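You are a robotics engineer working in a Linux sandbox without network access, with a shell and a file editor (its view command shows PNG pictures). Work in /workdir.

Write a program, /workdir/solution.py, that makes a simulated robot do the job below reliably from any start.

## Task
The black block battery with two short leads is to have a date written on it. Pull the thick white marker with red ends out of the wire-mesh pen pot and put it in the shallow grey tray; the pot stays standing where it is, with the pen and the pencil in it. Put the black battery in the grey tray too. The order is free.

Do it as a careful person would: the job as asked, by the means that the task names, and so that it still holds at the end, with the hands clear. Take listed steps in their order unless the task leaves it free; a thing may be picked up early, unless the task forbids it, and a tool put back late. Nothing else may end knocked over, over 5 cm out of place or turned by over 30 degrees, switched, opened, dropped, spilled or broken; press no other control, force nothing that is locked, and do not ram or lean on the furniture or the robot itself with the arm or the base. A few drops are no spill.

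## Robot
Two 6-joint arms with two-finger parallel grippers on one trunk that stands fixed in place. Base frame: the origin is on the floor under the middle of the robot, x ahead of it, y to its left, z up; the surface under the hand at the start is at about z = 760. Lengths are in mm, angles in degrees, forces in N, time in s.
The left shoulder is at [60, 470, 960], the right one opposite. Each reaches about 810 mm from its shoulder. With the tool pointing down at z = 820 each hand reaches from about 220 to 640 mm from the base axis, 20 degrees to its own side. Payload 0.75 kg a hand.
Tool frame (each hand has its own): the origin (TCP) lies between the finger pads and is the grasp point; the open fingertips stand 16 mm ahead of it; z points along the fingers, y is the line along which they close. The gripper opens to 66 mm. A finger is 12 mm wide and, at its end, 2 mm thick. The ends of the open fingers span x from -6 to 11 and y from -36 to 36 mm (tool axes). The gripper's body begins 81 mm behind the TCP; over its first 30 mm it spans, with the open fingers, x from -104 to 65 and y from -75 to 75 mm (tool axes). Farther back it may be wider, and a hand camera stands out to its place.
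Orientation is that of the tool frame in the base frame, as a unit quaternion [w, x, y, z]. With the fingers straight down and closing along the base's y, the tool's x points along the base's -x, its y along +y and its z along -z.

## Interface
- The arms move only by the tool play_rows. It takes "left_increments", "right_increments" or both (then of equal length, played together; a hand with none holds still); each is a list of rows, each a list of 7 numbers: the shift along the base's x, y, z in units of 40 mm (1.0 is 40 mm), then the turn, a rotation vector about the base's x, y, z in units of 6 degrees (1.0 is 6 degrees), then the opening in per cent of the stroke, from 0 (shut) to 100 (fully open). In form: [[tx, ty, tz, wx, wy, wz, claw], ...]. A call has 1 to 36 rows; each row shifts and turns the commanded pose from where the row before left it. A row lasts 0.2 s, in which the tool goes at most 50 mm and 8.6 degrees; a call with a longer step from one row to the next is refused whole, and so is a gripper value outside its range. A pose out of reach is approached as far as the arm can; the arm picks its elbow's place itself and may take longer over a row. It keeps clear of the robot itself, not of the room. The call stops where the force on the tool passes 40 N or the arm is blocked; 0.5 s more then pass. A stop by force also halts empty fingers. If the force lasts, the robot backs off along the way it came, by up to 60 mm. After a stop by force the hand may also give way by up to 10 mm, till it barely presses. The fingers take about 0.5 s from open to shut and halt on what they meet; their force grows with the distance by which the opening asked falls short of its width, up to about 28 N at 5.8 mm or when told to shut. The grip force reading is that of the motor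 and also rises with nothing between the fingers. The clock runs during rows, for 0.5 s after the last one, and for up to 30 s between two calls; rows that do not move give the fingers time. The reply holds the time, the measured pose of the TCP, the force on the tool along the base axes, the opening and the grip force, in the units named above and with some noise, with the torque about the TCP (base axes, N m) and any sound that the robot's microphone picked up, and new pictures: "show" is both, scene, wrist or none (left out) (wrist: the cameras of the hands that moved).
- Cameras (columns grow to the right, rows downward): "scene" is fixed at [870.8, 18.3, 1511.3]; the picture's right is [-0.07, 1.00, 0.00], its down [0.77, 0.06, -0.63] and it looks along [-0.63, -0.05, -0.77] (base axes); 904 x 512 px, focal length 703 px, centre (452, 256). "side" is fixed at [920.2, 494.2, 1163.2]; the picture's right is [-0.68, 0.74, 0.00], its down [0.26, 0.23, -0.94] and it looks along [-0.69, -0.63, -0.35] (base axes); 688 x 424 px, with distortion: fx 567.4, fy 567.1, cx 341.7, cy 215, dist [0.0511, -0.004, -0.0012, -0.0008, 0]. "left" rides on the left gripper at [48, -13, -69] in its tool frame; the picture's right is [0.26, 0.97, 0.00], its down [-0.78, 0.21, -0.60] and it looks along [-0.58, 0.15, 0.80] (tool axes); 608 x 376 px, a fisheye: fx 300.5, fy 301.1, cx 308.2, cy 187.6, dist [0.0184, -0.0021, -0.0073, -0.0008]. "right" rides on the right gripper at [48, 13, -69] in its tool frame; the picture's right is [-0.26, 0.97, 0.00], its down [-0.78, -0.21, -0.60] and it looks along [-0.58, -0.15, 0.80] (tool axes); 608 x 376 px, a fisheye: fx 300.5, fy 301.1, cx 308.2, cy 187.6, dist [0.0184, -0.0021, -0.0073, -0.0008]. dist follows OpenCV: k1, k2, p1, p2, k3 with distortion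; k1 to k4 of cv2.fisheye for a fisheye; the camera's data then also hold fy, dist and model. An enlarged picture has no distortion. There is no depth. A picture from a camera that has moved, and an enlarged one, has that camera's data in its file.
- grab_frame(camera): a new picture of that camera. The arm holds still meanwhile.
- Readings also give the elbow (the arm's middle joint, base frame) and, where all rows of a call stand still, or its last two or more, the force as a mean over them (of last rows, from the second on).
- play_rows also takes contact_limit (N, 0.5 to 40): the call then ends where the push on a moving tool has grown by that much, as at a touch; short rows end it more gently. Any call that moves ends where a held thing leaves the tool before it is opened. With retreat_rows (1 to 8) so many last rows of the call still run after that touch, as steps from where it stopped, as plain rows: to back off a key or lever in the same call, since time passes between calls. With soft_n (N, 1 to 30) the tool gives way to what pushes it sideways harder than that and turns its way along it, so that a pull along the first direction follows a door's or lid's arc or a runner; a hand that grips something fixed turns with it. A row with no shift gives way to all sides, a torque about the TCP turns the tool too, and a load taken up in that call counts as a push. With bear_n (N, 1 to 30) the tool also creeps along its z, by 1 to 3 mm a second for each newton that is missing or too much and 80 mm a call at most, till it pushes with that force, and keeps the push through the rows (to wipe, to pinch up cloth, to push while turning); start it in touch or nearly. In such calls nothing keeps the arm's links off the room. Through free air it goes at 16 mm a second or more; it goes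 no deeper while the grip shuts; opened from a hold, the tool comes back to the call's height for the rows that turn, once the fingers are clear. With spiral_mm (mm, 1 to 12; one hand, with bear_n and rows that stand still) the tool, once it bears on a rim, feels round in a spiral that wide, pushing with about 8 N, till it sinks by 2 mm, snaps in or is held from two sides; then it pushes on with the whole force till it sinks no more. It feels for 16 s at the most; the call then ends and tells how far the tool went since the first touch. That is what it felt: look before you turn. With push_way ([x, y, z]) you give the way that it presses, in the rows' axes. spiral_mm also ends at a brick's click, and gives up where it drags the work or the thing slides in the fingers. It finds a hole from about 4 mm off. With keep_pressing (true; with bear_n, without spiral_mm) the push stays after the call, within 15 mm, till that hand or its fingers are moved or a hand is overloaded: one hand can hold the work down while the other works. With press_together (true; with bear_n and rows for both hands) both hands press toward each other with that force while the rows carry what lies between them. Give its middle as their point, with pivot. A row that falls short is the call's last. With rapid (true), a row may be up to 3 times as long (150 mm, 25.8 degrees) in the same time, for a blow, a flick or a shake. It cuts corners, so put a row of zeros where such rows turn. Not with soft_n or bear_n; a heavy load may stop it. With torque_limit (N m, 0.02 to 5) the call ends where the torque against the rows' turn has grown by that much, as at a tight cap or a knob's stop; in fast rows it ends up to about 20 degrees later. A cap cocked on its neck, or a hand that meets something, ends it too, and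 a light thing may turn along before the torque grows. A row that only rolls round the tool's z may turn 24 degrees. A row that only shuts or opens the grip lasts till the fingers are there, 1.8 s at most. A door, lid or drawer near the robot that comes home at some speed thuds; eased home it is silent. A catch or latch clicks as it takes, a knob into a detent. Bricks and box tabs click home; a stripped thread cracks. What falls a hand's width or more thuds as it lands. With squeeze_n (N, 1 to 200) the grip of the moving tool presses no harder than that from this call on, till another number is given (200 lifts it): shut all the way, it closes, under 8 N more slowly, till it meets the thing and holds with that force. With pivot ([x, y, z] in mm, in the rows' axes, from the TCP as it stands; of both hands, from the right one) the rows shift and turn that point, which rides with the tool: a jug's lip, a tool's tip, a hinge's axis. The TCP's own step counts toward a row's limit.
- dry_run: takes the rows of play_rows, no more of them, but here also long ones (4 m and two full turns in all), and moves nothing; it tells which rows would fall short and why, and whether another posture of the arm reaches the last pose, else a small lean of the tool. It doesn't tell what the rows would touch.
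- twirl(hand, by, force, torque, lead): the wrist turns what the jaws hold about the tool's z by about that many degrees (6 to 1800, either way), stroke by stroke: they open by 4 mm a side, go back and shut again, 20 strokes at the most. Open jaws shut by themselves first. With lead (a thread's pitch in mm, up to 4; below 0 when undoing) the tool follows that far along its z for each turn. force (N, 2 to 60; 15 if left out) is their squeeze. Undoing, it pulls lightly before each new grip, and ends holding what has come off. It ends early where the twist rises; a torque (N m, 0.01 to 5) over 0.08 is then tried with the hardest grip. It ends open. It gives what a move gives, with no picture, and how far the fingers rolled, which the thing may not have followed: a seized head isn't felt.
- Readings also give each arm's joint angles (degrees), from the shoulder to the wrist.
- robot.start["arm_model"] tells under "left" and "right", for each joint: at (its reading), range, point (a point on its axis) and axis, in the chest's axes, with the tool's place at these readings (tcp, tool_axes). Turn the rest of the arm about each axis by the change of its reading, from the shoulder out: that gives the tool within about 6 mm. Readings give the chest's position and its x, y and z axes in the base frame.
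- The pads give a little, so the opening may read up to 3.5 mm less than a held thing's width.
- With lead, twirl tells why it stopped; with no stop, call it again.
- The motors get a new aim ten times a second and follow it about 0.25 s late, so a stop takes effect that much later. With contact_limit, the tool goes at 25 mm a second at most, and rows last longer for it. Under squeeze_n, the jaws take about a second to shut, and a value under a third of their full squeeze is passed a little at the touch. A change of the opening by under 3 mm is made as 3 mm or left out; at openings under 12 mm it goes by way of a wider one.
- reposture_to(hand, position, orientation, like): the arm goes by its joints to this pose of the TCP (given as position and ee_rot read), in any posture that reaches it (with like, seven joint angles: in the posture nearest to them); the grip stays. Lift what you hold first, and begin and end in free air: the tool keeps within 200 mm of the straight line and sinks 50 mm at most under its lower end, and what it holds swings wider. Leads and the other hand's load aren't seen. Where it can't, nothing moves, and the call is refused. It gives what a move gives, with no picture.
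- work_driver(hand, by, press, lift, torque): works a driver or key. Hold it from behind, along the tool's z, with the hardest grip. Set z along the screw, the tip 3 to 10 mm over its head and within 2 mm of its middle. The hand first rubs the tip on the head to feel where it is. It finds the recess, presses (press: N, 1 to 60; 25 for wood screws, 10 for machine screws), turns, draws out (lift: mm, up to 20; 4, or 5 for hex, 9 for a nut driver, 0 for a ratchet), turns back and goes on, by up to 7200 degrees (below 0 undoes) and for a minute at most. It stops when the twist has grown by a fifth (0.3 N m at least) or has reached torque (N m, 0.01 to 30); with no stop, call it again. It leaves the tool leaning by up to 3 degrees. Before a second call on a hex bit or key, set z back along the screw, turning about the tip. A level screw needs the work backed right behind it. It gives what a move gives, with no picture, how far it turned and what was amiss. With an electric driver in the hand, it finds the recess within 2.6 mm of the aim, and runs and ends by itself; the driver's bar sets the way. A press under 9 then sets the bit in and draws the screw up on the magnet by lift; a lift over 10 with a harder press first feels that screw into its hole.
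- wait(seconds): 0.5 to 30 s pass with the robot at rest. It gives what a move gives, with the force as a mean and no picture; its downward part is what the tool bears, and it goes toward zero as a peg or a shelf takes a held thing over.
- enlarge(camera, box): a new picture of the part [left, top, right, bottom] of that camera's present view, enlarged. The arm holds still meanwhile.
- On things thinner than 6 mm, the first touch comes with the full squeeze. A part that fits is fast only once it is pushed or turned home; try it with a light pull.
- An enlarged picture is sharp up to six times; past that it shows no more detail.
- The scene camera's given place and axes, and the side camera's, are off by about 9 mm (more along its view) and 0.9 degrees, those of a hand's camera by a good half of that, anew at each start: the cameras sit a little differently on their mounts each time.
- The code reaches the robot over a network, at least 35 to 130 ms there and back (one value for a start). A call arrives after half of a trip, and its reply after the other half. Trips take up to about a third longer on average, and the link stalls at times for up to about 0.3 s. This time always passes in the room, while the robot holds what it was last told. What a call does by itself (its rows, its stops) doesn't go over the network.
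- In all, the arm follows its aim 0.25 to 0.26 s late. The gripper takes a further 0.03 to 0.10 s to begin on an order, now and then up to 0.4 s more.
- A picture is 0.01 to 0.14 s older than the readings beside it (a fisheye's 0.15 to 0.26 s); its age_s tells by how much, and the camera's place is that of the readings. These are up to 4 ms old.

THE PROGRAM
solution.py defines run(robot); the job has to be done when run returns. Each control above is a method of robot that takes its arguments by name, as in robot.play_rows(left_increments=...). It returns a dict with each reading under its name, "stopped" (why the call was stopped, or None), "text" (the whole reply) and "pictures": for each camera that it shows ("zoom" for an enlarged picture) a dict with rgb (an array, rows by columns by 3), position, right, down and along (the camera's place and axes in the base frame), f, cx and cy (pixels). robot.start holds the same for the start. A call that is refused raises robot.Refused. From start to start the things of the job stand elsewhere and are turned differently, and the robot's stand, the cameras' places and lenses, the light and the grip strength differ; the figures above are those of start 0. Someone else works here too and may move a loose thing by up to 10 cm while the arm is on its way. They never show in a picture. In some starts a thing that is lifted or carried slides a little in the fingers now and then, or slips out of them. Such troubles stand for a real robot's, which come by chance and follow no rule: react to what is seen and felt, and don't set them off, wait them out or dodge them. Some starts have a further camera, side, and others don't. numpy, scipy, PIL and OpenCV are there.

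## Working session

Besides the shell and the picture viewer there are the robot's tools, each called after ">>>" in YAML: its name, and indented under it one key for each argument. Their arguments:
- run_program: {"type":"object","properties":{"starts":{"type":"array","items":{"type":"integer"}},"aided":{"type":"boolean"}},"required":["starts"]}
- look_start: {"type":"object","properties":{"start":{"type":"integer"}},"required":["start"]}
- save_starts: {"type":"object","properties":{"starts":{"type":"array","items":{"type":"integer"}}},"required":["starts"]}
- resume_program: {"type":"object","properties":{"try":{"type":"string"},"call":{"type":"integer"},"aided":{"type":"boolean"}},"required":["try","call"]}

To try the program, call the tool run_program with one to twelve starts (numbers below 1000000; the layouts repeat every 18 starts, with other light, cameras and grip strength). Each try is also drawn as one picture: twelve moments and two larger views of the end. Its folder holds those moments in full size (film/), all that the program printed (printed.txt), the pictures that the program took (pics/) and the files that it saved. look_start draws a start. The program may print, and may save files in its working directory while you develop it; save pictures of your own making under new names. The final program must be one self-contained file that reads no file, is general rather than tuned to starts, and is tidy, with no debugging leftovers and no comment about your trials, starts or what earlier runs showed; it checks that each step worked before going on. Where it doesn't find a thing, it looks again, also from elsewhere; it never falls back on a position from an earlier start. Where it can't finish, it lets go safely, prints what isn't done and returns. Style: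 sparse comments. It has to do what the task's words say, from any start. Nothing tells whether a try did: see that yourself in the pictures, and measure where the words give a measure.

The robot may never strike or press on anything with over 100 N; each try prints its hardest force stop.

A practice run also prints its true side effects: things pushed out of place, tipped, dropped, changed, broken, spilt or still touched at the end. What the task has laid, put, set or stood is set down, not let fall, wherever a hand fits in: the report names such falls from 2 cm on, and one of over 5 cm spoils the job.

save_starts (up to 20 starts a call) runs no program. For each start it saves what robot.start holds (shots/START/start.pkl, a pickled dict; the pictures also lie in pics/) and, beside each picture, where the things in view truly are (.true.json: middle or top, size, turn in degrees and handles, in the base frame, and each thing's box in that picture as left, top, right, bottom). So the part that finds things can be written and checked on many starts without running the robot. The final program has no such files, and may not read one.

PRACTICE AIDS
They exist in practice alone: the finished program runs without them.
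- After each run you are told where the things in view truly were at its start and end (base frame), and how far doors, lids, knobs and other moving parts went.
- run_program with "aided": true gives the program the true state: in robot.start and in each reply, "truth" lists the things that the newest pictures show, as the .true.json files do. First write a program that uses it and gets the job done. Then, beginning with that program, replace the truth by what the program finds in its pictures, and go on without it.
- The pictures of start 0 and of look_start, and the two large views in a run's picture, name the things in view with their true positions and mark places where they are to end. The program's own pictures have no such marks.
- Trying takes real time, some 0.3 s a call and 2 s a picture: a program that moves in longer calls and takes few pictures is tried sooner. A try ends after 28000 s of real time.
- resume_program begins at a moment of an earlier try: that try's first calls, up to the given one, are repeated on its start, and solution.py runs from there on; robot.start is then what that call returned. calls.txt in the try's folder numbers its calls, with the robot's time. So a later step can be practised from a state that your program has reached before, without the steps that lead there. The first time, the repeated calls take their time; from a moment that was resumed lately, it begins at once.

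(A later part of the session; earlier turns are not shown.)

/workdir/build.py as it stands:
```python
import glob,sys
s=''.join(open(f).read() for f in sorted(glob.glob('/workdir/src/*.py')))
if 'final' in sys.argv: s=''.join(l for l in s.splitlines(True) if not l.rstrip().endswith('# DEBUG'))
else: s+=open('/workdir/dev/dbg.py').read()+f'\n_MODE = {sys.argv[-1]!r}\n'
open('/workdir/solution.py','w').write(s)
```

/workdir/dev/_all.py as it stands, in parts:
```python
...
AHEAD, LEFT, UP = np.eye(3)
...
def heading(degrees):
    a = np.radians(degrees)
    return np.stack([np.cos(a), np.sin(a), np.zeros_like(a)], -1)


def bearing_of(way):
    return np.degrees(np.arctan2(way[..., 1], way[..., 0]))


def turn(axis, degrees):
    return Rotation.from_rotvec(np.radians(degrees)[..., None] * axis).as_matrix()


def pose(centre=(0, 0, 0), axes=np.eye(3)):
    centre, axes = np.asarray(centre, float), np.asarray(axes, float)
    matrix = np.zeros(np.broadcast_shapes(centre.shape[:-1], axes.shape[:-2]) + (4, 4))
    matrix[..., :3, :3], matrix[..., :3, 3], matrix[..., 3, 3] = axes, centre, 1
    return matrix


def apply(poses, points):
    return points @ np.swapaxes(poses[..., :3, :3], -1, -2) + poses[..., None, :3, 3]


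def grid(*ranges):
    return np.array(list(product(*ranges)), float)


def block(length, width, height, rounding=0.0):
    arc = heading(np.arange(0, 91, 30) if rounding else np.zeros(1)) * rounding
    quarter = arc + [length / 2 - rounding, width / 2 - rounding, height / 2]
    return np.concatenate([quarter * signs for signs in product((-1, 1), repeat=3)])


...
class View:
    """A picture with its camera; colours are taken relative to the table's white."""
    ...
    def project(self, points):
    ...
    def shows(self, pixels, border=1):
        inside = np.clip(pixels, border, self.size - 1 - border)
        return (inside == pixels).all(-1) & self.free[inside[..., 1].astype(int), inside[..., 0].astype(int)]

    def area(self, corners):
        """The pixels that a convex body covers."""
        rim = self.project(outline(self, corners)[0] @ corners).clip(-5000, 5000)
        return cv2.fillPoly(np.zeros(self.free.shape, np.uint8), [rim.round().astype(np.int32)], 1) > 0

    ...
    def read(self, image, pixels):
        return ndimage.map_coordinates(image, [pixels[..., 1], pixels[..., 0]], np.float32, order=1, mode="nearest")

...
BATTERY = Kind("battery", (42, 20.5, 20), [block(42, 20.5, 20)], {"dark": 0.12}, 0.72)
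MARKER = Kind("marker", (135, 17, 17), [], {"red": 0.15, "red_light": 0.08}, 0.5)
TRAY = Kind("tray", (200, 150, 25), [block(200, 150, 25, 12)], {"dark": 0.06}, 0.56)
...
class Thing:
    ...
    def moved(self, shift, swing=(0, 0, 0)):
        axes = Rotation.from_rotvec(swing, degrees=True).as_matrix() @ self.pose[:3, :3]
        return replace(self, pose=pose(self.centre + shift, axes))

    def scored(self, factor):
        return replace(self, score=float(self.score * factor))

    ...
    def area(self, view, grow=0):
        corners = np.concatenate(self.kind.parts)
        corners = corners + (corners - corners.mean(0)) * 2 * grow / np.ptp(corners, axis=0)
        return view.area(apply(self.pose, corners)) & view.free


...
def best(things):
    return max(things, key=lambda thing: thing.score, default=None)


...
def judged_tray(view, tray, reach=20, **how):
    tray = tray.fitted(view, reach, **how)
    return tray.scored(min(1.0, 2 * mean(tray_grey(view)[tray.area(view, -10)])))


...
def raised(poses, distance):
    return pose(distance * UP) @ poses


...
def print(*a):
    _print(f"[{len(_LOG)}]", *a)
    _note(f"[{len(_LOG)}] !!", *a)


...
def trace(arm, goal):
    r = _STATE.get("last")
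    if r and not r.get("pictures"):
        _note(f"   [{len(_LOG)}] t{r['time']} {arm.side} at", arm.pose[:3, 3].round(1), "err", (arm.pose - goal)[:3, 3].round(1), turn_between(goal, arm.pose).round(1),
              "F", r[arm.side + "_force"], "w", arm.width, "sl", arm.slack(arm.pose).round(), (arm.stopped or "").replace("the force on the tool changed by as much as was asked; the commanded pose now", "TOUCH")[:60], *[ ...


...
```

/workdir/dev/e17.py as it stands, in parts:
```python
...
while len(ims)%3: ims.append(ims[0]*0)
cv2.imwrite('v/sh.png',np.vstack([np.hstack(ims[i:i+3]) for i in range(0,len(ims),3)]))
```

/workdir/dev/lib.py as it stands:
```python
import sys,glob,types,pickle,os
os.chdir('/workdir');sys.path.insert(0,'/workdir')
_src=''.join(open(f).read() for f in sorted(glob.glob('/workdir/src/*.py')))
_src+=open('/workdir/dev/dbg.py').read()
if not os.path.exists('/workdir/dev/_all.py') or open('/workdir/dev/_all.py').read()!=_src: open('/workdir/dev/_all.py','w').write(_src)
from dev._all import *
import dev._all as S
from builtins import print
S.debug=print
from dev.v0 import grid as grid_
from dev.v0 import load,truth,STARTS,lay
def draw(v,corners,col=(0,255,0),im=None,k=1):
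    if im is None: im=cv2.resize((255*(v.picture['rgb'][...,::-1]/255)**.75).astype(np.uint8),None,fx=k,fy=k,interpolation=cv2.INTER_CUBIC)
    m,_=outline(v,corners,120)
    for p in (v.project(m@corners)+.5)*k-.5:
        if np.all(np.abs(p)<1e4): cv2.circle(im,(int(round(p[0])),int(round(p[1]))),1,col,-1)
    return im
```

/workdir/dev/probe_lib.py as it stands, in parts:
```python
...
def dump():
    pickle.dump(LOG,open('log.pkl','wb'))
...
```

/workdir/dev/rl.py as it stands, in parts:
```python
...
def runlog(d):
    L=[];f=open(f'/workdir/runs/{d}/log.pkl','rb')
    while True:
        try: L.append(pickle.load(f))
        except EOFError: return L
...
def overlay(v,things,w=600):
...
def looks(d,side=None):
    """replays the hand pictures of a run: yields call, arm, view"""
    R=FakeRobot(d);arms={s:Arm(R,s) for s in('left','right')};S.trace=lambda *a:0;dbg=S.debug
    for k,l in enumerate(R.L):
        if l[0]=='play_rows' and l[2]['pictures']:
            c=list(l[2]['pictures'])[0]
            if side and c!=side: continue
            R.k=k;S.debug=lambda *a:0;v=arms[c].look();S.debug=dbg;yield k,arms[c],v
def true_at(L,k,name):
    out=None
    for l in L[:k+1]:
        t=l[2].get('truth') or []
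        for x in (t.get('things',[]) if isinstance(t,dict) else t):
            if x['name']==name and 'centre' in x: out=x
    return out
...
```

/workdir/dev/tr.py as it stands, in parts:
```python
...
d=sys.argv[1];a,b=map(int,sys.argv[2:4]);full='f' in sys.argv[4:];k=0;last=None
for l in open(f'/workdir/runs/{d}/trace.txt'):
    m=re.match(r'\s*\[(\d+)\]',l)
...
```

```bash
cd /workdir; for s in 31013 915366; do echo == $s; ls runs/031_start$s/pics | grep png | sed 's/.png//' | tr '\n' ' '; echo; done; python - <<'EOF'
import cv2,numpy as np,glob
def P(s,pat,i): return sorted(glob.glob(f'runs/031_start{s}/pics/*{pat}.png'))[i]
fs=[P(31013,'scene',-1),P(31013,'right',-1),P(31013,'zoom',-2),P(915366,'scene',-1),P(915366,'left',-1),P(128457,'scene',-1)]
ims=[]
for f in fs:
    im=cv2.imread(f);s=min(376/im.shape[0],608/im.shape[1]);im=cv2.resize(im,None,fx=s,fy=s,interpolation=cv2.INTER_AREA);o=np.zeros((376,608,3),np.uint8);o[:im.shape[0],:im.shape[1]]=im[:376,:608];o=np.uint8(255*(o/255)**.8);cv2.putText(o,f[5:],(5,20),0,.6,(0,255,0),2);ims.append(o)
cv2.imwrite('v/sh.png',np.vstack([np.hstack(ims[:3]),np.hstack(ims[3:])]))
EOF
```

```text
== 31013
000_left 000_right 000_scene 000_side 004_scene 005_zoom 006_zoom 010_left 014_left 018_left 029_left 044_scene 045_zoom 046_zoom 049_left 053_left 055_left 069_left 081_scene 082_zoom 083_zoom 084_zoom 
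== 915366
000_left 000_right 000_scene 000_side 004_scene 005_zoom 006_zoom 009_right 013_right 015_right 025_right 038_scene 039_zoom 040_zoom 043_left 048_left 052_left 062_left 063_scene 074_scene 075_zoom 076_zoom 077_side 078_zoom 081_left 083_scene 084_zoom 085_zoom 086_side 087_zoom 090_left 093_left 098_left 100_left 113_left 114_scene 116_left 117_scene 130_scene 131_zoom 132_zoom 133_zoom 
```

View /workdir/v/sh.png

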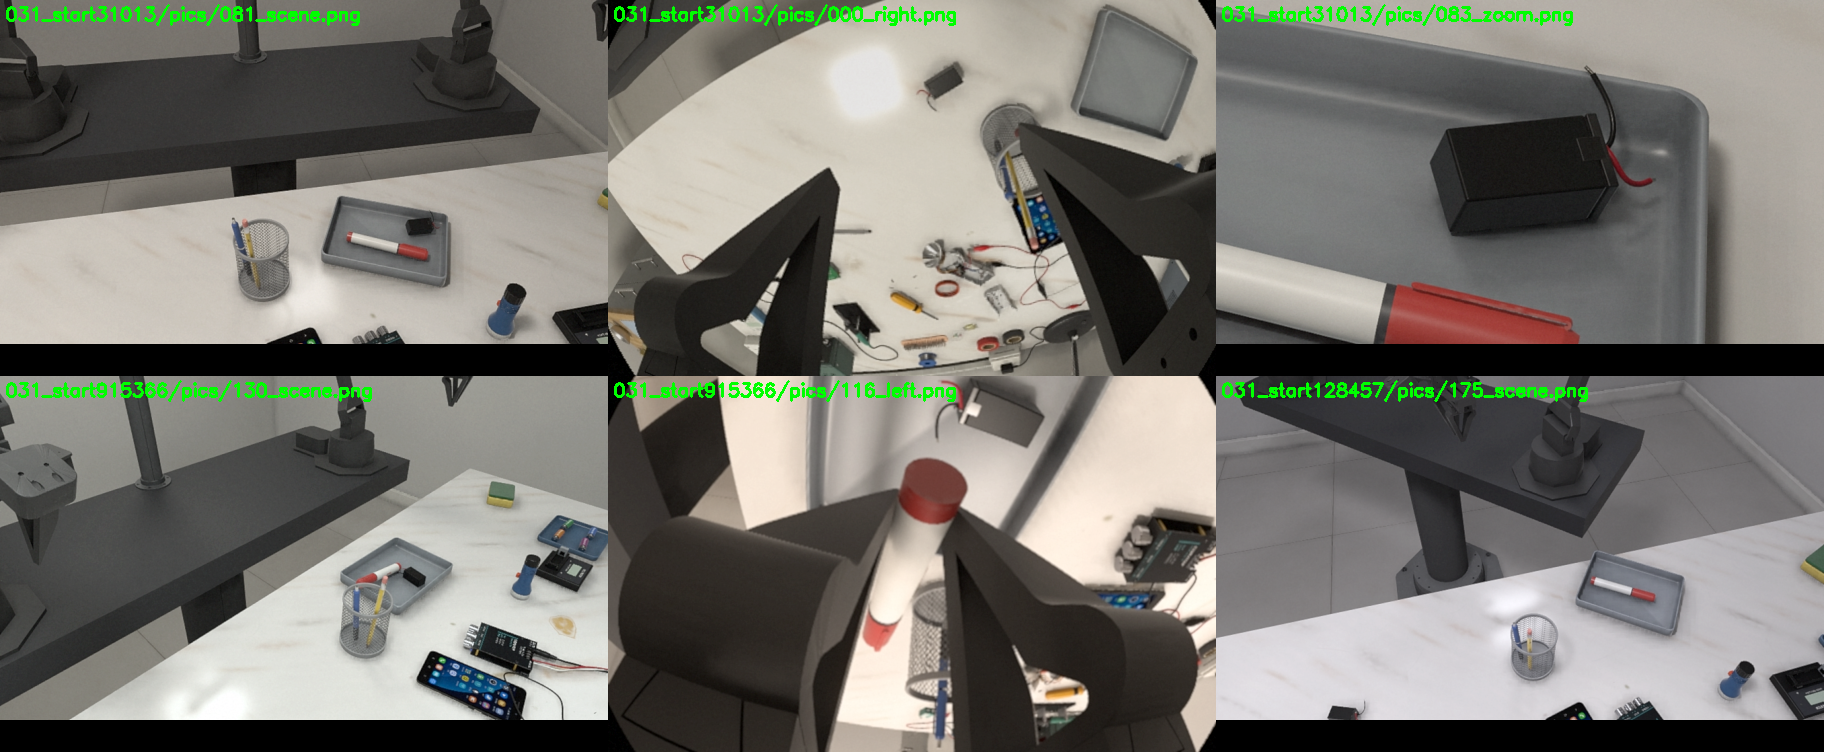

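```bash
cd /workdir; python build.py; cat > dev/e20.py <<'EOF'
# placement error in the tray: believed against true, at the look over the tray and at the end
from rl import *
import glob,re
num=lambda s:np.array(re.findall(r'-?\d+\.?\d*',s),float)
for b in sys.argv[1:]:
  for p in sorted(glob.glob(f'/workdir/runs/{b}*')):
    d=p.split('/')[-1]
    try: L=runlog(d)
    except Exception: continue
    T=open(p+'/trace.txt').read().splitlines();tray=None
    for i,l in enumerate(T):
        if re.match(r'\[\d+\] tray tray',l): tray=num(re.search(r'tray\(([^)]*)\)',l)[1]);kl=int(num(l)[0]);tl=l;fb=''
        if re.match(r'\[\d+\] tray (scene|side)',l): fb='FALLBACK'
        if re.match(r'\[\d+\] goal',l): g=num(l);gi=i
        if re.match(r'\[\d+\] above',l) and tray is not None and gi>0:
            k=int(num(l)[0])
            if k-kl>12: continue
            side=[x for x in L[k][1] if x.endswith('increments')][0].split('_')[0];w=L[k][2][side+'_gripper_width']
            name='marker pen' if w<18 else 'torch battery';tcp=np.array(L[k][2][side+'_position']);tcp0=np.array(L[kl][2][side+'_position'])
            ks=[j for j in range(k,len(L)) if L[j][0]=='grab_frame']
            if not ks: continue
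            rel=lambda j:(np.array(true_at(L,j,name)['centre'])-true_at(L,j,'parts tray')['centre'])[:2]
            bel=(g[4:6]+tcp[:2]-g[1:3])-tray[:2];bel0=(g[4:6]+tcp0[:2]-g[1:3])-tray[:2]
            R=turn(UP,tray[3])[:2,:2]
            print(d[:3]+'_'+d[9:],side[0],name[:3],'k',kl,'s',tray[5],'plan',((g[4:6]-tray[:2])@R).round(),'look',((rel(kl)-bel0)@R).round(),'arm',((tcp[:2]-g[1:3])@R).round(),'end',((rel(ks[0])-bel)@R).round(),'dyaw',round((true_at(L,kl,'parts tray')['yaw']-tray[3]+90)%180-90),'above',num(l)[1],fb)
EOF
OMP_NUM_THREADS=1 python dev/e20.py 022 024
```

```text
022_240 l tor k 35 s 1.0 plan [-43.  24.] look [-8.  2.] arm [-1.  0.] end [-2.  3.] dyaw 1 above 1.8 
022_240 l mar k 65 s 0.88 plan [  1. -24.] look [ 5. -0.] arm [-2. -2.] end [10.  2.] dyaw 1 above 3.1 
022_241 l tor k 50 s 1.0 plan [28. 23.] look [ 9. -6.] arm [2. 0.] end [ 3. -3.] dyaw -1 above 3.2 
022_241 l mar k 80 s 0.6 plan [ -0. -24.] look [-8.  4.] arm [ 3. -1.] end [-11.   6.] dyaw 2 above -6.0 
022_242 l tor k 67 s 0.74 plan [-28. -25.] look [-7. 19.] arm [-1.  1.] end [-2. 21.] dyaw -4 above 10.9 
022_242 l mar k 98 s 0.45 plan [-1. -3.] look [-5. 15.] arm [-1. -0.] end [ 1. 29.] dyaw -3 above -15.2 FALLBACK
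022_243 l tor k 36 s 0.94 plan [42. 23.] look [ -4. -11.] arm [ 0. -0.] end [-8. -6.] dyaw -3 above 9.2 
022_243 l mar k 67 s 0.62 plan [  1. -25.] look [-1.  6.] arm [ 1. -1.] end [-6. 10.] dyaw -3 above -5.6 
022_244 l tor k 66 s 0.87 plan [-29. -23.] look [-1.  0.] arm [ 2. -0.] end [1. 6.] dyaw 4 above 0.8 
022_244 l mar k 96 s 0.79 plan [-0. 24.] look [-27.  -4.] arm [1. 0.] end [-25.   2.] dyaw 4 above 6.5 
022_245 l tor k 64 s 0.85 plan [ 28. -24.] look [12. -3.] arm [-0.  2.] end [17. -4.] dyaw -1 above 7.8 
022_245 l mar k 94 s 0.62 plan [-1. 24.] look [-20.   7.] arm [-4.  1.] end [-16.   7.] dyaw 1 above -1.4 
022_246 l tor k 94 s 0.94 plan [42. 23.] look [ 8. -4.] arm [-1. -2.] end [12.  2.] dyaw -3 above 5.6 
022_246 l mar k 125 s 0.78 plan [  0. -12.] look [0. 3.] arm [-1.  0.] end [3. 6.] dyaw -2 above -1.7 
022_247 r tor k 23 s 0.96 plan [-27. -24.] look [-13.   5.] arm [ 2. -3.] end [-12.   6.] dyaw -2 above 1.7 
022_247 l mar k 53 s 1.0 plan [ 0. 24.] look [ 5. -3.] arm [-1. -0.] end [ 7. -2.] dyaw 3 above 2.4 
022_248 r tor k 47 s 1.0 plan [-43.  24.] look [-6.  5.] arm [-0. -3.] end [-5.  8.] dyaw 0 above 0.8 
022_248 l mar k 78 s 0.88 plan [  0. -24.] look [8. 0.] arm [-1.  0.] end [ 9. -4.] dyaw -1 above 1.0 
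022_249 l tor k 49 s 0.94 plan [28. 24.] look [12. -1.] arm [0. 1.] end [18. -2.] dyaw 1 above 2.9 
022_249 l mar k 81 s 0.94 plan [  0. -12.] look [ 4. -3.] arm [-4. -2.] end [ 7. -4.] dyaw 0 above -1.5 
022_250 l tor k 51 s 1.0 plan [28. 24.] look [10. -9.] arm [1. 6.] end [ 11. -13.] dyaw -2 above 5.3 
022_250 l mar k 82 s 0.41 plan [ -1. -23.] look [-30.   4.] arm [ 0. -0.] end [-27.   8.] dyaw -2 above -17.5 FALLBACK
022_251 l tor k 22 s 1.0 plan [-14. -24.] look [ 13. -14.] arm [ 0. -4.] end [ 11. -12.] dyaw -1 above -0.8 
022_251 l mar k 54 s 0.78 plan [ 1. 24.] look [24.  5.] arm [ 1. -0.] end [25.  9.] dyaw -2 above -0.8 
024_31004 l tor k 86 s 0.95 plan [29. 24.] look [ 15. -10.] arm [-2. -0.] end [21. -8.] dyaw -3 above 10.8 
024_31004 l mar k 123 s 0.51 plan [ -0. -24.] look [-8. -3.] arm [-2. -0.] end [-5.  0.] dyaw -3 above -13.8 
024_31005 l tor k 39 s 0.94 plan [ 43. -24.] look [-12.   5.] arm [0. 0.] end [-18.   8.] dyaw -3 above 1.5 
024_31005 l mar k 68 s 0.94 plan [-1. 25.] look [ 1. -6.] arm [ 1. -0.] end [-5. -2.] dyaw -3 above 3.5 
024_31008 l tor k 49 s 0.88 plan [-28. -24.] look [  8. -11.] arm [ 1. -2.] end [12. -7.] dyaw -2 above 0.9 
024_31008 l mar k 79 s 0.82 plan [-0. 24.] look [2. 6.] arm [2. 0.] end [2. 8.] dyaw -2 above 2.0 
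024_31010 r tor k 63 s 0.97 plan [-41.  24.] look [-8. -1.] arm [-0. -2.] end [-6.  3.] dyaw -1 above 10.6 
024_31010 l mar k 98 s 0.56 plan [  0. -24.] look [ 2. -1.] arm [-1.  0.] end [ 3. -2.] dyaw -1 above 1.9 
```

>>> run_program:
  starts: [915366,31013]
  aided: true

```text
start 915366: the program ran to its end; ended at 203 s after 95 calls; force stops 0; side effects: none; picture: runs/032_start915366/film.png
truly, at the start (base frame, mm): marker pen middle [472.0, 16.0, 831.0], turned 17.0 degrees; parts tray top [411.0, 194.0, 764.0], turned -92.0 degrees; torch battery middle [477.0, -130.0, 770.0], turned -4.0 degrees; pen middle [469.0, -28.0, 835.0], turned 92.0 degrees; parts tray middle [411.0, 194.0, 772.0], turned -92.0 degrees; pencil middle [498.0, -16.0, 849.0], turned 151.0 degrees; pen pot middle [470.0, 0.0, 809.0], turned -90.0 degrees; torch tail cap middle [620.0, 320.0, 844.0], turned -90.0 degrees; pocket torch switch middle [605.0, 320.0, 802.0], slid to -0.0 (shut 0.0, open 6.0); treble knob middle [599.0, 152.0, 771.0], turned to 50.0 degrees (shut -135.0, open 135.0); pocket torch middle [620.0, 320.0, 798.0], turned -90.0 degrees; bass knob middle [604.0, 133.0, 771.0], turned to -0.0 degrees (shut -135.0, open 135.0); volume knob middle [608.0, 114.0, 771.0], turned to 70.0 degrees (shut 0.0, open 270.0); amplifier middle [657.0, 145.0, 770.0], turned 102.0 degrees; stylus middle [570.0, -301.0, 764.0], turned 75.0 degrees; torch reflector middle [661.0, -157.0, 777.0], turned -58.0 degrees
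truly, at the end (base frame, mm): marker pen middle [384.0, 151.0, 786.0], turned -93.0 degrees; parts tray top [409.0, 195.0, 764.0], turned -92.0 degrees; torch battery middle [428.0, 214.0, 774.0], turned 178.0 degrees; sponge middle [420.0, 700.0, 776.0]; block battery middle [555.0, -479.0, 768.0], turned 82.0 degrees; stylus middle [570.0, -301.0, 764.0], turned 75.0 degrees; rechargeable cell middle [605.0, 592.0, 771.0], turned -91.0 degrees; cell tester sliding contact middle [640.0, 495.0, 790.0], slid to 0.0 (shut 0.0, open 12.0); rechargeable cell middle [605.0, 660.0, 771.0], turned -95.0 degrees; torch tail cap middle [620.0, 320.0, 844.0], turned -90.0 degrees; pocket torch switch middle [605.0, 320.0, 802.0], slid to -0.0 (shut 0.0, open 6.0); red probe middle [612.0, -516.0, 765.0], turned 90.0 degrees; cell tray middle [635.0, 625.0, 767.0], turned -90.0 degrees; parts tray middle [409.0, 195.0, 772.0], turned -92.0 degrees
truly, parts that move: pocket torch switch slides from 0 (shut) to 6 (open) mm: -0 at the start, -0 to -0 on the way, -0 at the end; treble knob turns from -135 (shut) to 135 (open) degrees: 50 at the start, 50 to 50 on the way, 50 at the end; bass knob turns from -135 (shut) to 135 (open) degrees: -0 at the start, -0 to -0 on the way, -0 at the end; volume knob turns from 0 (shut) to 270 (open) degrees: 70 at the start, 70 to 70 on the way, 70 at the end; red clip jaw turns from 0 (shut) to 14 (open) degrees: -0 at the start, -0 to -0 on the way, -0 at the end; cell tester sliding contact slides from 0 (shut) to 12 (open) mm: 0 at the start, 0 to 0 on the way, 0 at the end; small black clip jaw turns from 0 (shut) to 14 (open) degrees: -0 at the start, -0 to -0 on the way, -0 at the end; torch slide switch slides from 0 (shut) to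 4 (open) mm: 0 at the start, 0 to 0 on the way, 0 at the end
[77] Trying again: the tray is not where it was seen
[95] Both lie in the tray.

start 31013: the program ran to its end; ended at 139 s after 65 calls; force stops 0; side effects: none; picture: runs/032_start31013/film.png
truly, at the start (base frame, mm): marker pen middle [472.0, -33.0, 831.0], turned 17.0 degrees; parts tray top [432.0, 163.0, 764.0], turned -115.0 degrees; torch battery middle [387.0, -124.0, 770.0], turned -73.0 degrees; pen middle [469.0, -78.0, 835.0], turned 92.0 degrees; pencil middle [498.0, -66.0, 849.0], turned 151.0 degrees; pen pot middle [470.0, -50.0, 809.0], turned -90.0 degrees; parts tray middle [432.0, 163.0, 772.0], turned -115.0 degrees; stylus middle [570.0, -350.0, 764.0], turned 75.0 degrees; torch reflector middle [661.0, -207.0, 777.0], turned -58.0 degrees; treble knob middle [599.0, 102.0, 771.0], turned to 50.0 degrees (shut -135.0, open 135.0); torch tail cap middle [620.0, 270.0, 844.0], turned -90.0 degrees; volume knob middle [608.0, 64.0, 771.0], turned to 70.0 degrees (shut 0.0, open 270.0); bass knob middle [604.0, 83.0, 771.0], turned to -0.0 degrees (shut -135.0, open 135.0)
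truly, at the end (base frame, mm): marker pen middle [449.0, 161.0, 774.0], turned 58.0 degrees; parts tray top [432.0, 163.0, 764.0], turned -115.0 degrees; torch battery middle [412.0, 226.0, 774.0], turned 100.0 degrees; sponge middle [420.0, 650.0, 776.0]; block battery middle [555.0, -529.0, 768.0], turned 82.0 degrees; red probe middle [612.0, -566.0, 765.0], turned 90.0 degrees; stylus middle [570.0, -350.0, 764.0], turned 75.0 degrees
truly, parts that move: treble knob turns from -135 (shut) to 135 (open) degrees: 50 at the start, 50 to 50 on the way, 50 at the end; volume knob turns from 0 (shut) to 270 (open) degrees: 70 at the start, 70 to 70 on the way, 70 at the end; bass knob turns from -135 (shut) to 135 (open) degrees: -0 at the start, -0 to -0 on the way, -0 at the end; cell tester sliding contact slides from 0 (shut) to 12 (open) mm: 0 at the start, 0 to 0 on the way, 0 at the end; red clip jaw turns from 0 (shut) to 14 (open) degrees: -0 at the start, -0 to -0 on the way, -0 at the end; pocket torch switch slides from 0 (shut) to 6 (open) mm: -0 at the start, -0 to -0 on the way, -0 at the end
[65] Both lie in the tray.
```

```bash
cd /workdir; OMP_NUM_THREADS=1 python dev/e20.py 032; grep -n "tray \|!!\|seek\|held\|mount\|above" runs/032_start915366/trace.txt | grep -v TRUE | cut -c1-170 | tail -16; cat > dev/e21.py <<'EOF'
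from rl import *
import re
num=lambda s:np.array(re.findall(r'-?\d+\.?\d*',s),float)
ims=[]
for a in sys.argv[1:]:
    d,k=a.split(':');k=int(k)
    l=[l for l in open(f'/workdir/runs/{d}/trace.txt') if l.startswith(f'[{k}] tray tray')][0];t=num(re.search(r'tray\(([^)]*)\)',l)[1])
    for kk,arm,v in looks(d):
        if kk==k: break
    T=Thing(TRAY,pose([t[0],t[1],772.5],turn(UP,t[3])))
    im=overlay(v,[T],500);cv2.putText(im,a,(5,20),0,.6,(0,255,0),2);ims.append(im)
while len(ims)%3: ims.append(ims[0]*0)
cv2.imwrite('v/sh.png',np.vstack([np.hstack(ims[i:i+3]) for i in range(0,len(ims),3)]))
EOF
k=$(grep -o "^\[[0-9]*\] tray tray" runs/032_start915366/trace.txt | tail -1 | tr -dc 0-9); OMP_NUM_THREADS=1 python dev/e21.py 022_start244:96 022_start245:94 022_start250:82 022_start251:54 022_start242:67 022_start242:98 024_start31004:86 022_start240:65 032_start915366:$k
```

```text
032_31013 l tor k 23 s 1.0 plan [42. 24.] look [ 8. 20.] arm [-1. -2.] end [ 7. 24.] dyaw 1 above 2.8 
032_31013 l mar k 53 s 0.69 plan [  0. -24.] look [4. 6.] arm [ 0. -0.] end [5. 8.] dyaw 0 above -1.7 
032_915366 l tor k 47 s 0.74 plan [ 28. -24.] look [-12.   5.] arm [-0. -3.] end [-9.  8.] dyaw -2 above 10.5 
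032_915366 l mar k 79 s 0.0 plan [15. 31.] look [-60.  -8.] arm [-1. -1.] end [-58.  -5.] dyaw -2 above -14.8 FALLBACK
62:[34] seek battery(172,-219,773 yaw93 el-0 s0.33) battery(459,141,769 yaw90 el-0 s0.27) battery(780,-316,769 yaw5 el0 s0.38) battery(172,-221,773 yaw93 el-0 s0.30) batt
63:[34] plan left cost 2 11 tray [332. -17. 780.] z [ 0.11 -0.09 -0.99] y [0.63 0.78 0.  ]
86:[47] tray tray(415,196,771 yaw90 el1 s0.74) [ 0.  12.8 -1.8] [1.1 0.1 2.6]
95:[51] above 10.5
104:[58] plan left cost 30 61 tray [482.  -8. 879.] z [ 0.32 -0.88 -0.34] y [-0.94 -0.34  0.  ]
107:[60] seek marker(562,38,856 yaw100 el90 s0.27) marker(540,50,833 yaw107 el90 s0.00) marker(481,21,840 yaw100 el90 s0.94) marker(470,38,762 yaw109 el90 s0.36)
108:[60] plan left cost 29 55 tray [479.  27. 880.] z [ 0.32 -0.88 -0.34] y [-0.94 -0.34  0.  ]
137:[76] held 1.0 [-5.   0.1  5.7] [-0.3  2.7 -0.3]
138:[76] tray tray(405,205,763 yaw91 el2 s0.28) [-20.5  19.9  -9.4] [ 1.9 -0.8  3. ]
139:[77] tray scene tray(427,148,772 yaw89 el-0 s0.59)
140:[77] !! Trying again: the tray is not where it was seen
144:[79] held 0.96 [ 2.2 -0.9  2.9] [-0.9  2.2  0. ]
145:[79] tray tray(422,134,773 yaw90 el0 s0.00) [ -5.1 -14.8   0.1] [0.4 0.1 1.4]
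146:[80] tray scene tray(422,146,772 yaw86 el-0 s0.52)
161:[87] above -14.8
171:[95] !! Both lie in the tray.
```

View /workdir/v/sh.png

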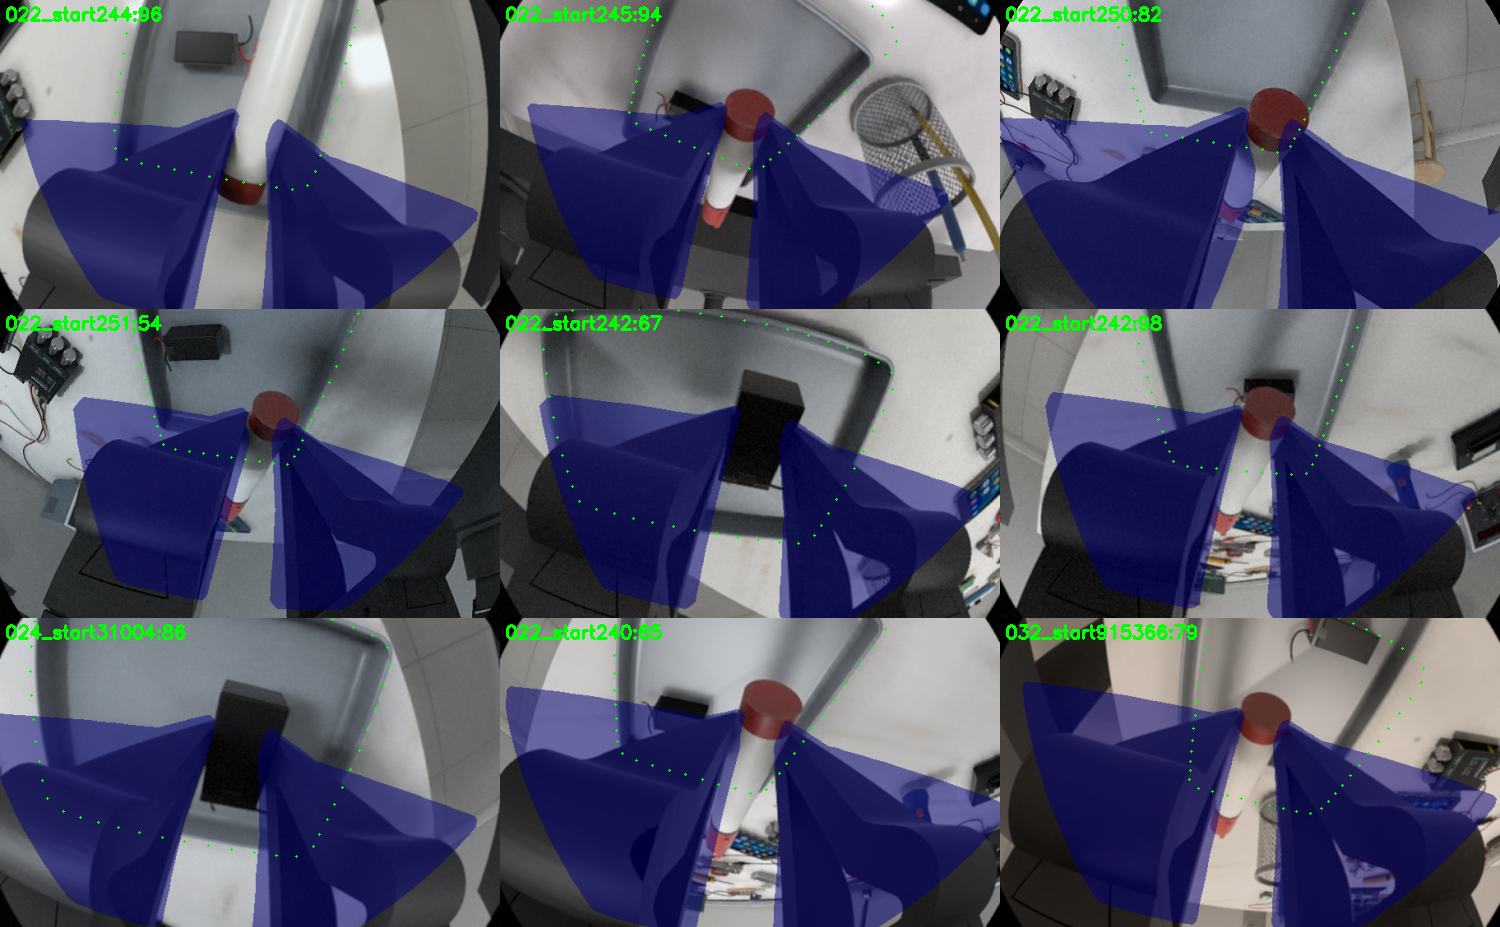

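```bash
cd /workdir; cat > dev/e22.py <<'EOF'
# data set of the looks over the tray -> dev/trays.pkl
from rl import *
import glob,re
num=lambda s:np.array(re.findall(r'-?\d+\.?\d*',s),float)
D=[]
for b in sys.argv[1:]:
  for p in sorted(glob.glob(f'/workdir/runs/{b}*')):
    d=p.split('/')[-1]
    try: L=runlog(d)
    except Exception: continue
    T=open(p+'/trace.txt').read().splitlines();tray=None;todo={};at=None
    for i,l in enumerate(T):
        m=re.match(r'\s+\[(\d+)\] t[\d.]+ (\w+) at \[([^\]]*)\]',l)
        if m: rise=num(m[3])[2]-L[int(m[1])][2][m[2]+'_position'][2]
        if re.match(r'\[\d+\] tray tray',l):
            tray=num(re.search(r'tray\(([^)]*)\)',l)[1]);kl=int(num(l)[0]);dd=num(l.split(')')[1]);r0=rise
        if re.match(r'\[\d+\] goal',l): g=num(l)
        if re.match(r'\[\d+\] above',l) and tray is not None:
            k=int(num(l)[0]);ks=[j for j in range(k,len(L)) if L[j][0]=='grab_frame']
            if k-kl>12 or not ks or '!!' in T[i+1]+T[min(i+2,len(T)-1)]: continue
            side=[x for x in L[k][1] if x.endswith('increments')][0].split('_')[0];w=L[k][2][side+'_gripper_width']
            if w<10: continue
            name='marker pen' if w<18 else 'torch battery';tcp=np.array(L[k][2][side+'_position']);tcp0=np.array(L[kl][2][side+'_position'])
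            rel=lambda j:np.array(true_at(L,j,name)['centre'])-true_at(L,j,'parts tray')['centre']
            todo[kl]=dict(id=d[:3]+'_'+d[9:],k=kl,kind=name[:3],rise=r0,prior=tray[:3]-dd[:3],yaw=tray[3]-dd[5],old=tray[:3],s=tray[5],held=g[4:7]-g[1:4],tcp0=tcp0,tcp=tcp,look=rel(kl),end=rel(ks[0]),tyaw=true_at(L,kl,'parts tray')['yaw'],hyaw=true_at(L,kl,name)['yaw'],ttrue=true_at(L,kl,'parts tray')['centre'])
    for k,arm,v in looks(d):
        if k in todo:
            e=todo[k];v.eye=v.eye+e['rise']*UP;e.update(pic=v.picture,white=v.white,eye=v.eye,free=np.packbits(v.free),pose=raised(arm.pose,e['rise']),side=arm.side);D.append(e)
pickle.dump(D,open('/workdir/dev/trays.pkl','wb'));print(len(D))
EOF
OMP_NUM_THREADS=1 python dev/e22.py 020 021 022 024 032
cat > dev/e23.py <<'EOF'
from rl import *
D=pickle.load(open('/workdir/dev/trays.pkl','rb'))
def load(e):
    v=View(e['pic'],e['white']);v.eye=e['eye'];v.free=np.unpackbits(e['free'])[:376*608].reshape(376,608)>0
    kd=MARKER if e['kind']=='mar' else BATTERY;c=e['pose'][:3,3]+e['held'];way=heading(bearing_of(e['held'])) if kd is MARKER else heading(e['hyaw'])
    H=Thing(kd,pose(c,turn(UP,bearing_of(way))))
    v.free&=~ndimage.binary_dilation(v.area(apply(H.pose,block(*kd.size))),iterations=10)
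    return v,Thing(TRAY,pose([*e['prior'][:2],772.5],turn(UP,e['yaw']))),H
def walls(v,T):
    a=grid(np.linspace(-95,95,20),(-75,75),[12]);b=grid((-100,100),np.linspace(-70,70,15),[12])
    return [10*v.shows(v.project(apply(T.pose,x)),6).sum() for x in (a,b)]
def errs(e,T,H,tilt):
    c=H.centre;n=T.pose[:3,2] if tilt else UP
    land=c-n*((c-T.centre)@n)+(e['tcp']-e['tcp0'])*(1,1,0)
    r=(land-T.centre)@T.pose[:3,:3];y=e['yaw']+(e['tyaw']-e['yaw']+90)%180-90
    return (e['end']@turn(UP,y)-r)[:2]
if __name__=='__main__':
  for name,spread in (('now',(12,12,5,3,3,4)),('z12',(15,15,12,3,3,4)),('z12t5',(15,15,12,5,5,4)),('z12t1',(15,15,12,1,1,4))):
    R=[]
    for e in D:
        v,T,H=load(e)
        s=best(judged_tray(v,T.moved(sh),15,spread=spread,least_seen=0.25).scored(1-norm(sh)/110) for sh in grid((0,-20,20),(0,-20,20),[0]))
        R.append([*errs(e,s,H,0),*errs(e,s,H,1),s.score,*walls(v,s),e['kind']=='mar',*errs(e,T,H,0)])
    R=np.array(R);good=(R[:,5:7].min(1)>=60)&(R[:,4]>.45);np.save(f'/workdir/dev/R_{name}.npy',R)
    f=lambda x:np.percentile(np.abs(x).max(1),[50,80,95,100]).round()
    print(name,'n',good.sum(),'of',len(R),'| 2-way: flat',f(R[good,:2]),'tilt',f(R[good,2:4]),'| rest: flat',f(R[~good,:2]),'| prior',f(R[:,8:10]),'| markers 2-way',int(R[good,7].sum()),'of',int(R[:,7].sum()))
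EOF
OMP_NUM_THREADS=1 python dev/e23.py
```

```text
78
now n 28 of 78 | 2-way: flat [11. 20. 93. 94.] tilt [10. 19. 94. 95.] | rest: flat [ 10.  17.  37. 192.] | prior [ 12.  21.  93. 179.] | markers 2-way 2 of 38
z12 n 31 of 78 | 2-way: flat [11. 19. 92. 94.] tilt [10. 18. 94. 95.] | rest: flat [ 10.  17.  49. 183.] | prior [ 12.  21.  93. 179.] | markers 2-way 5 of 38
z12t5 n 32 of 78 | 2-way: flat [11. 17. 93. 94.] tilt [10. 16. 95. 96.] | rest: flat [  9.  18.  52. 184.] | prior [ 12.  21.  93. 179.] | markers 2-way 6 of 38
z12t1 n 30 of 78 | 2-way: flat [12. 20. 92. 94.] tilt [12. 20. 93. 94.] | rest: flat [  9.  18.  47. 184.] | prior [ 12.  21.  93. 179.] | markers 2-way 4 of 38
```

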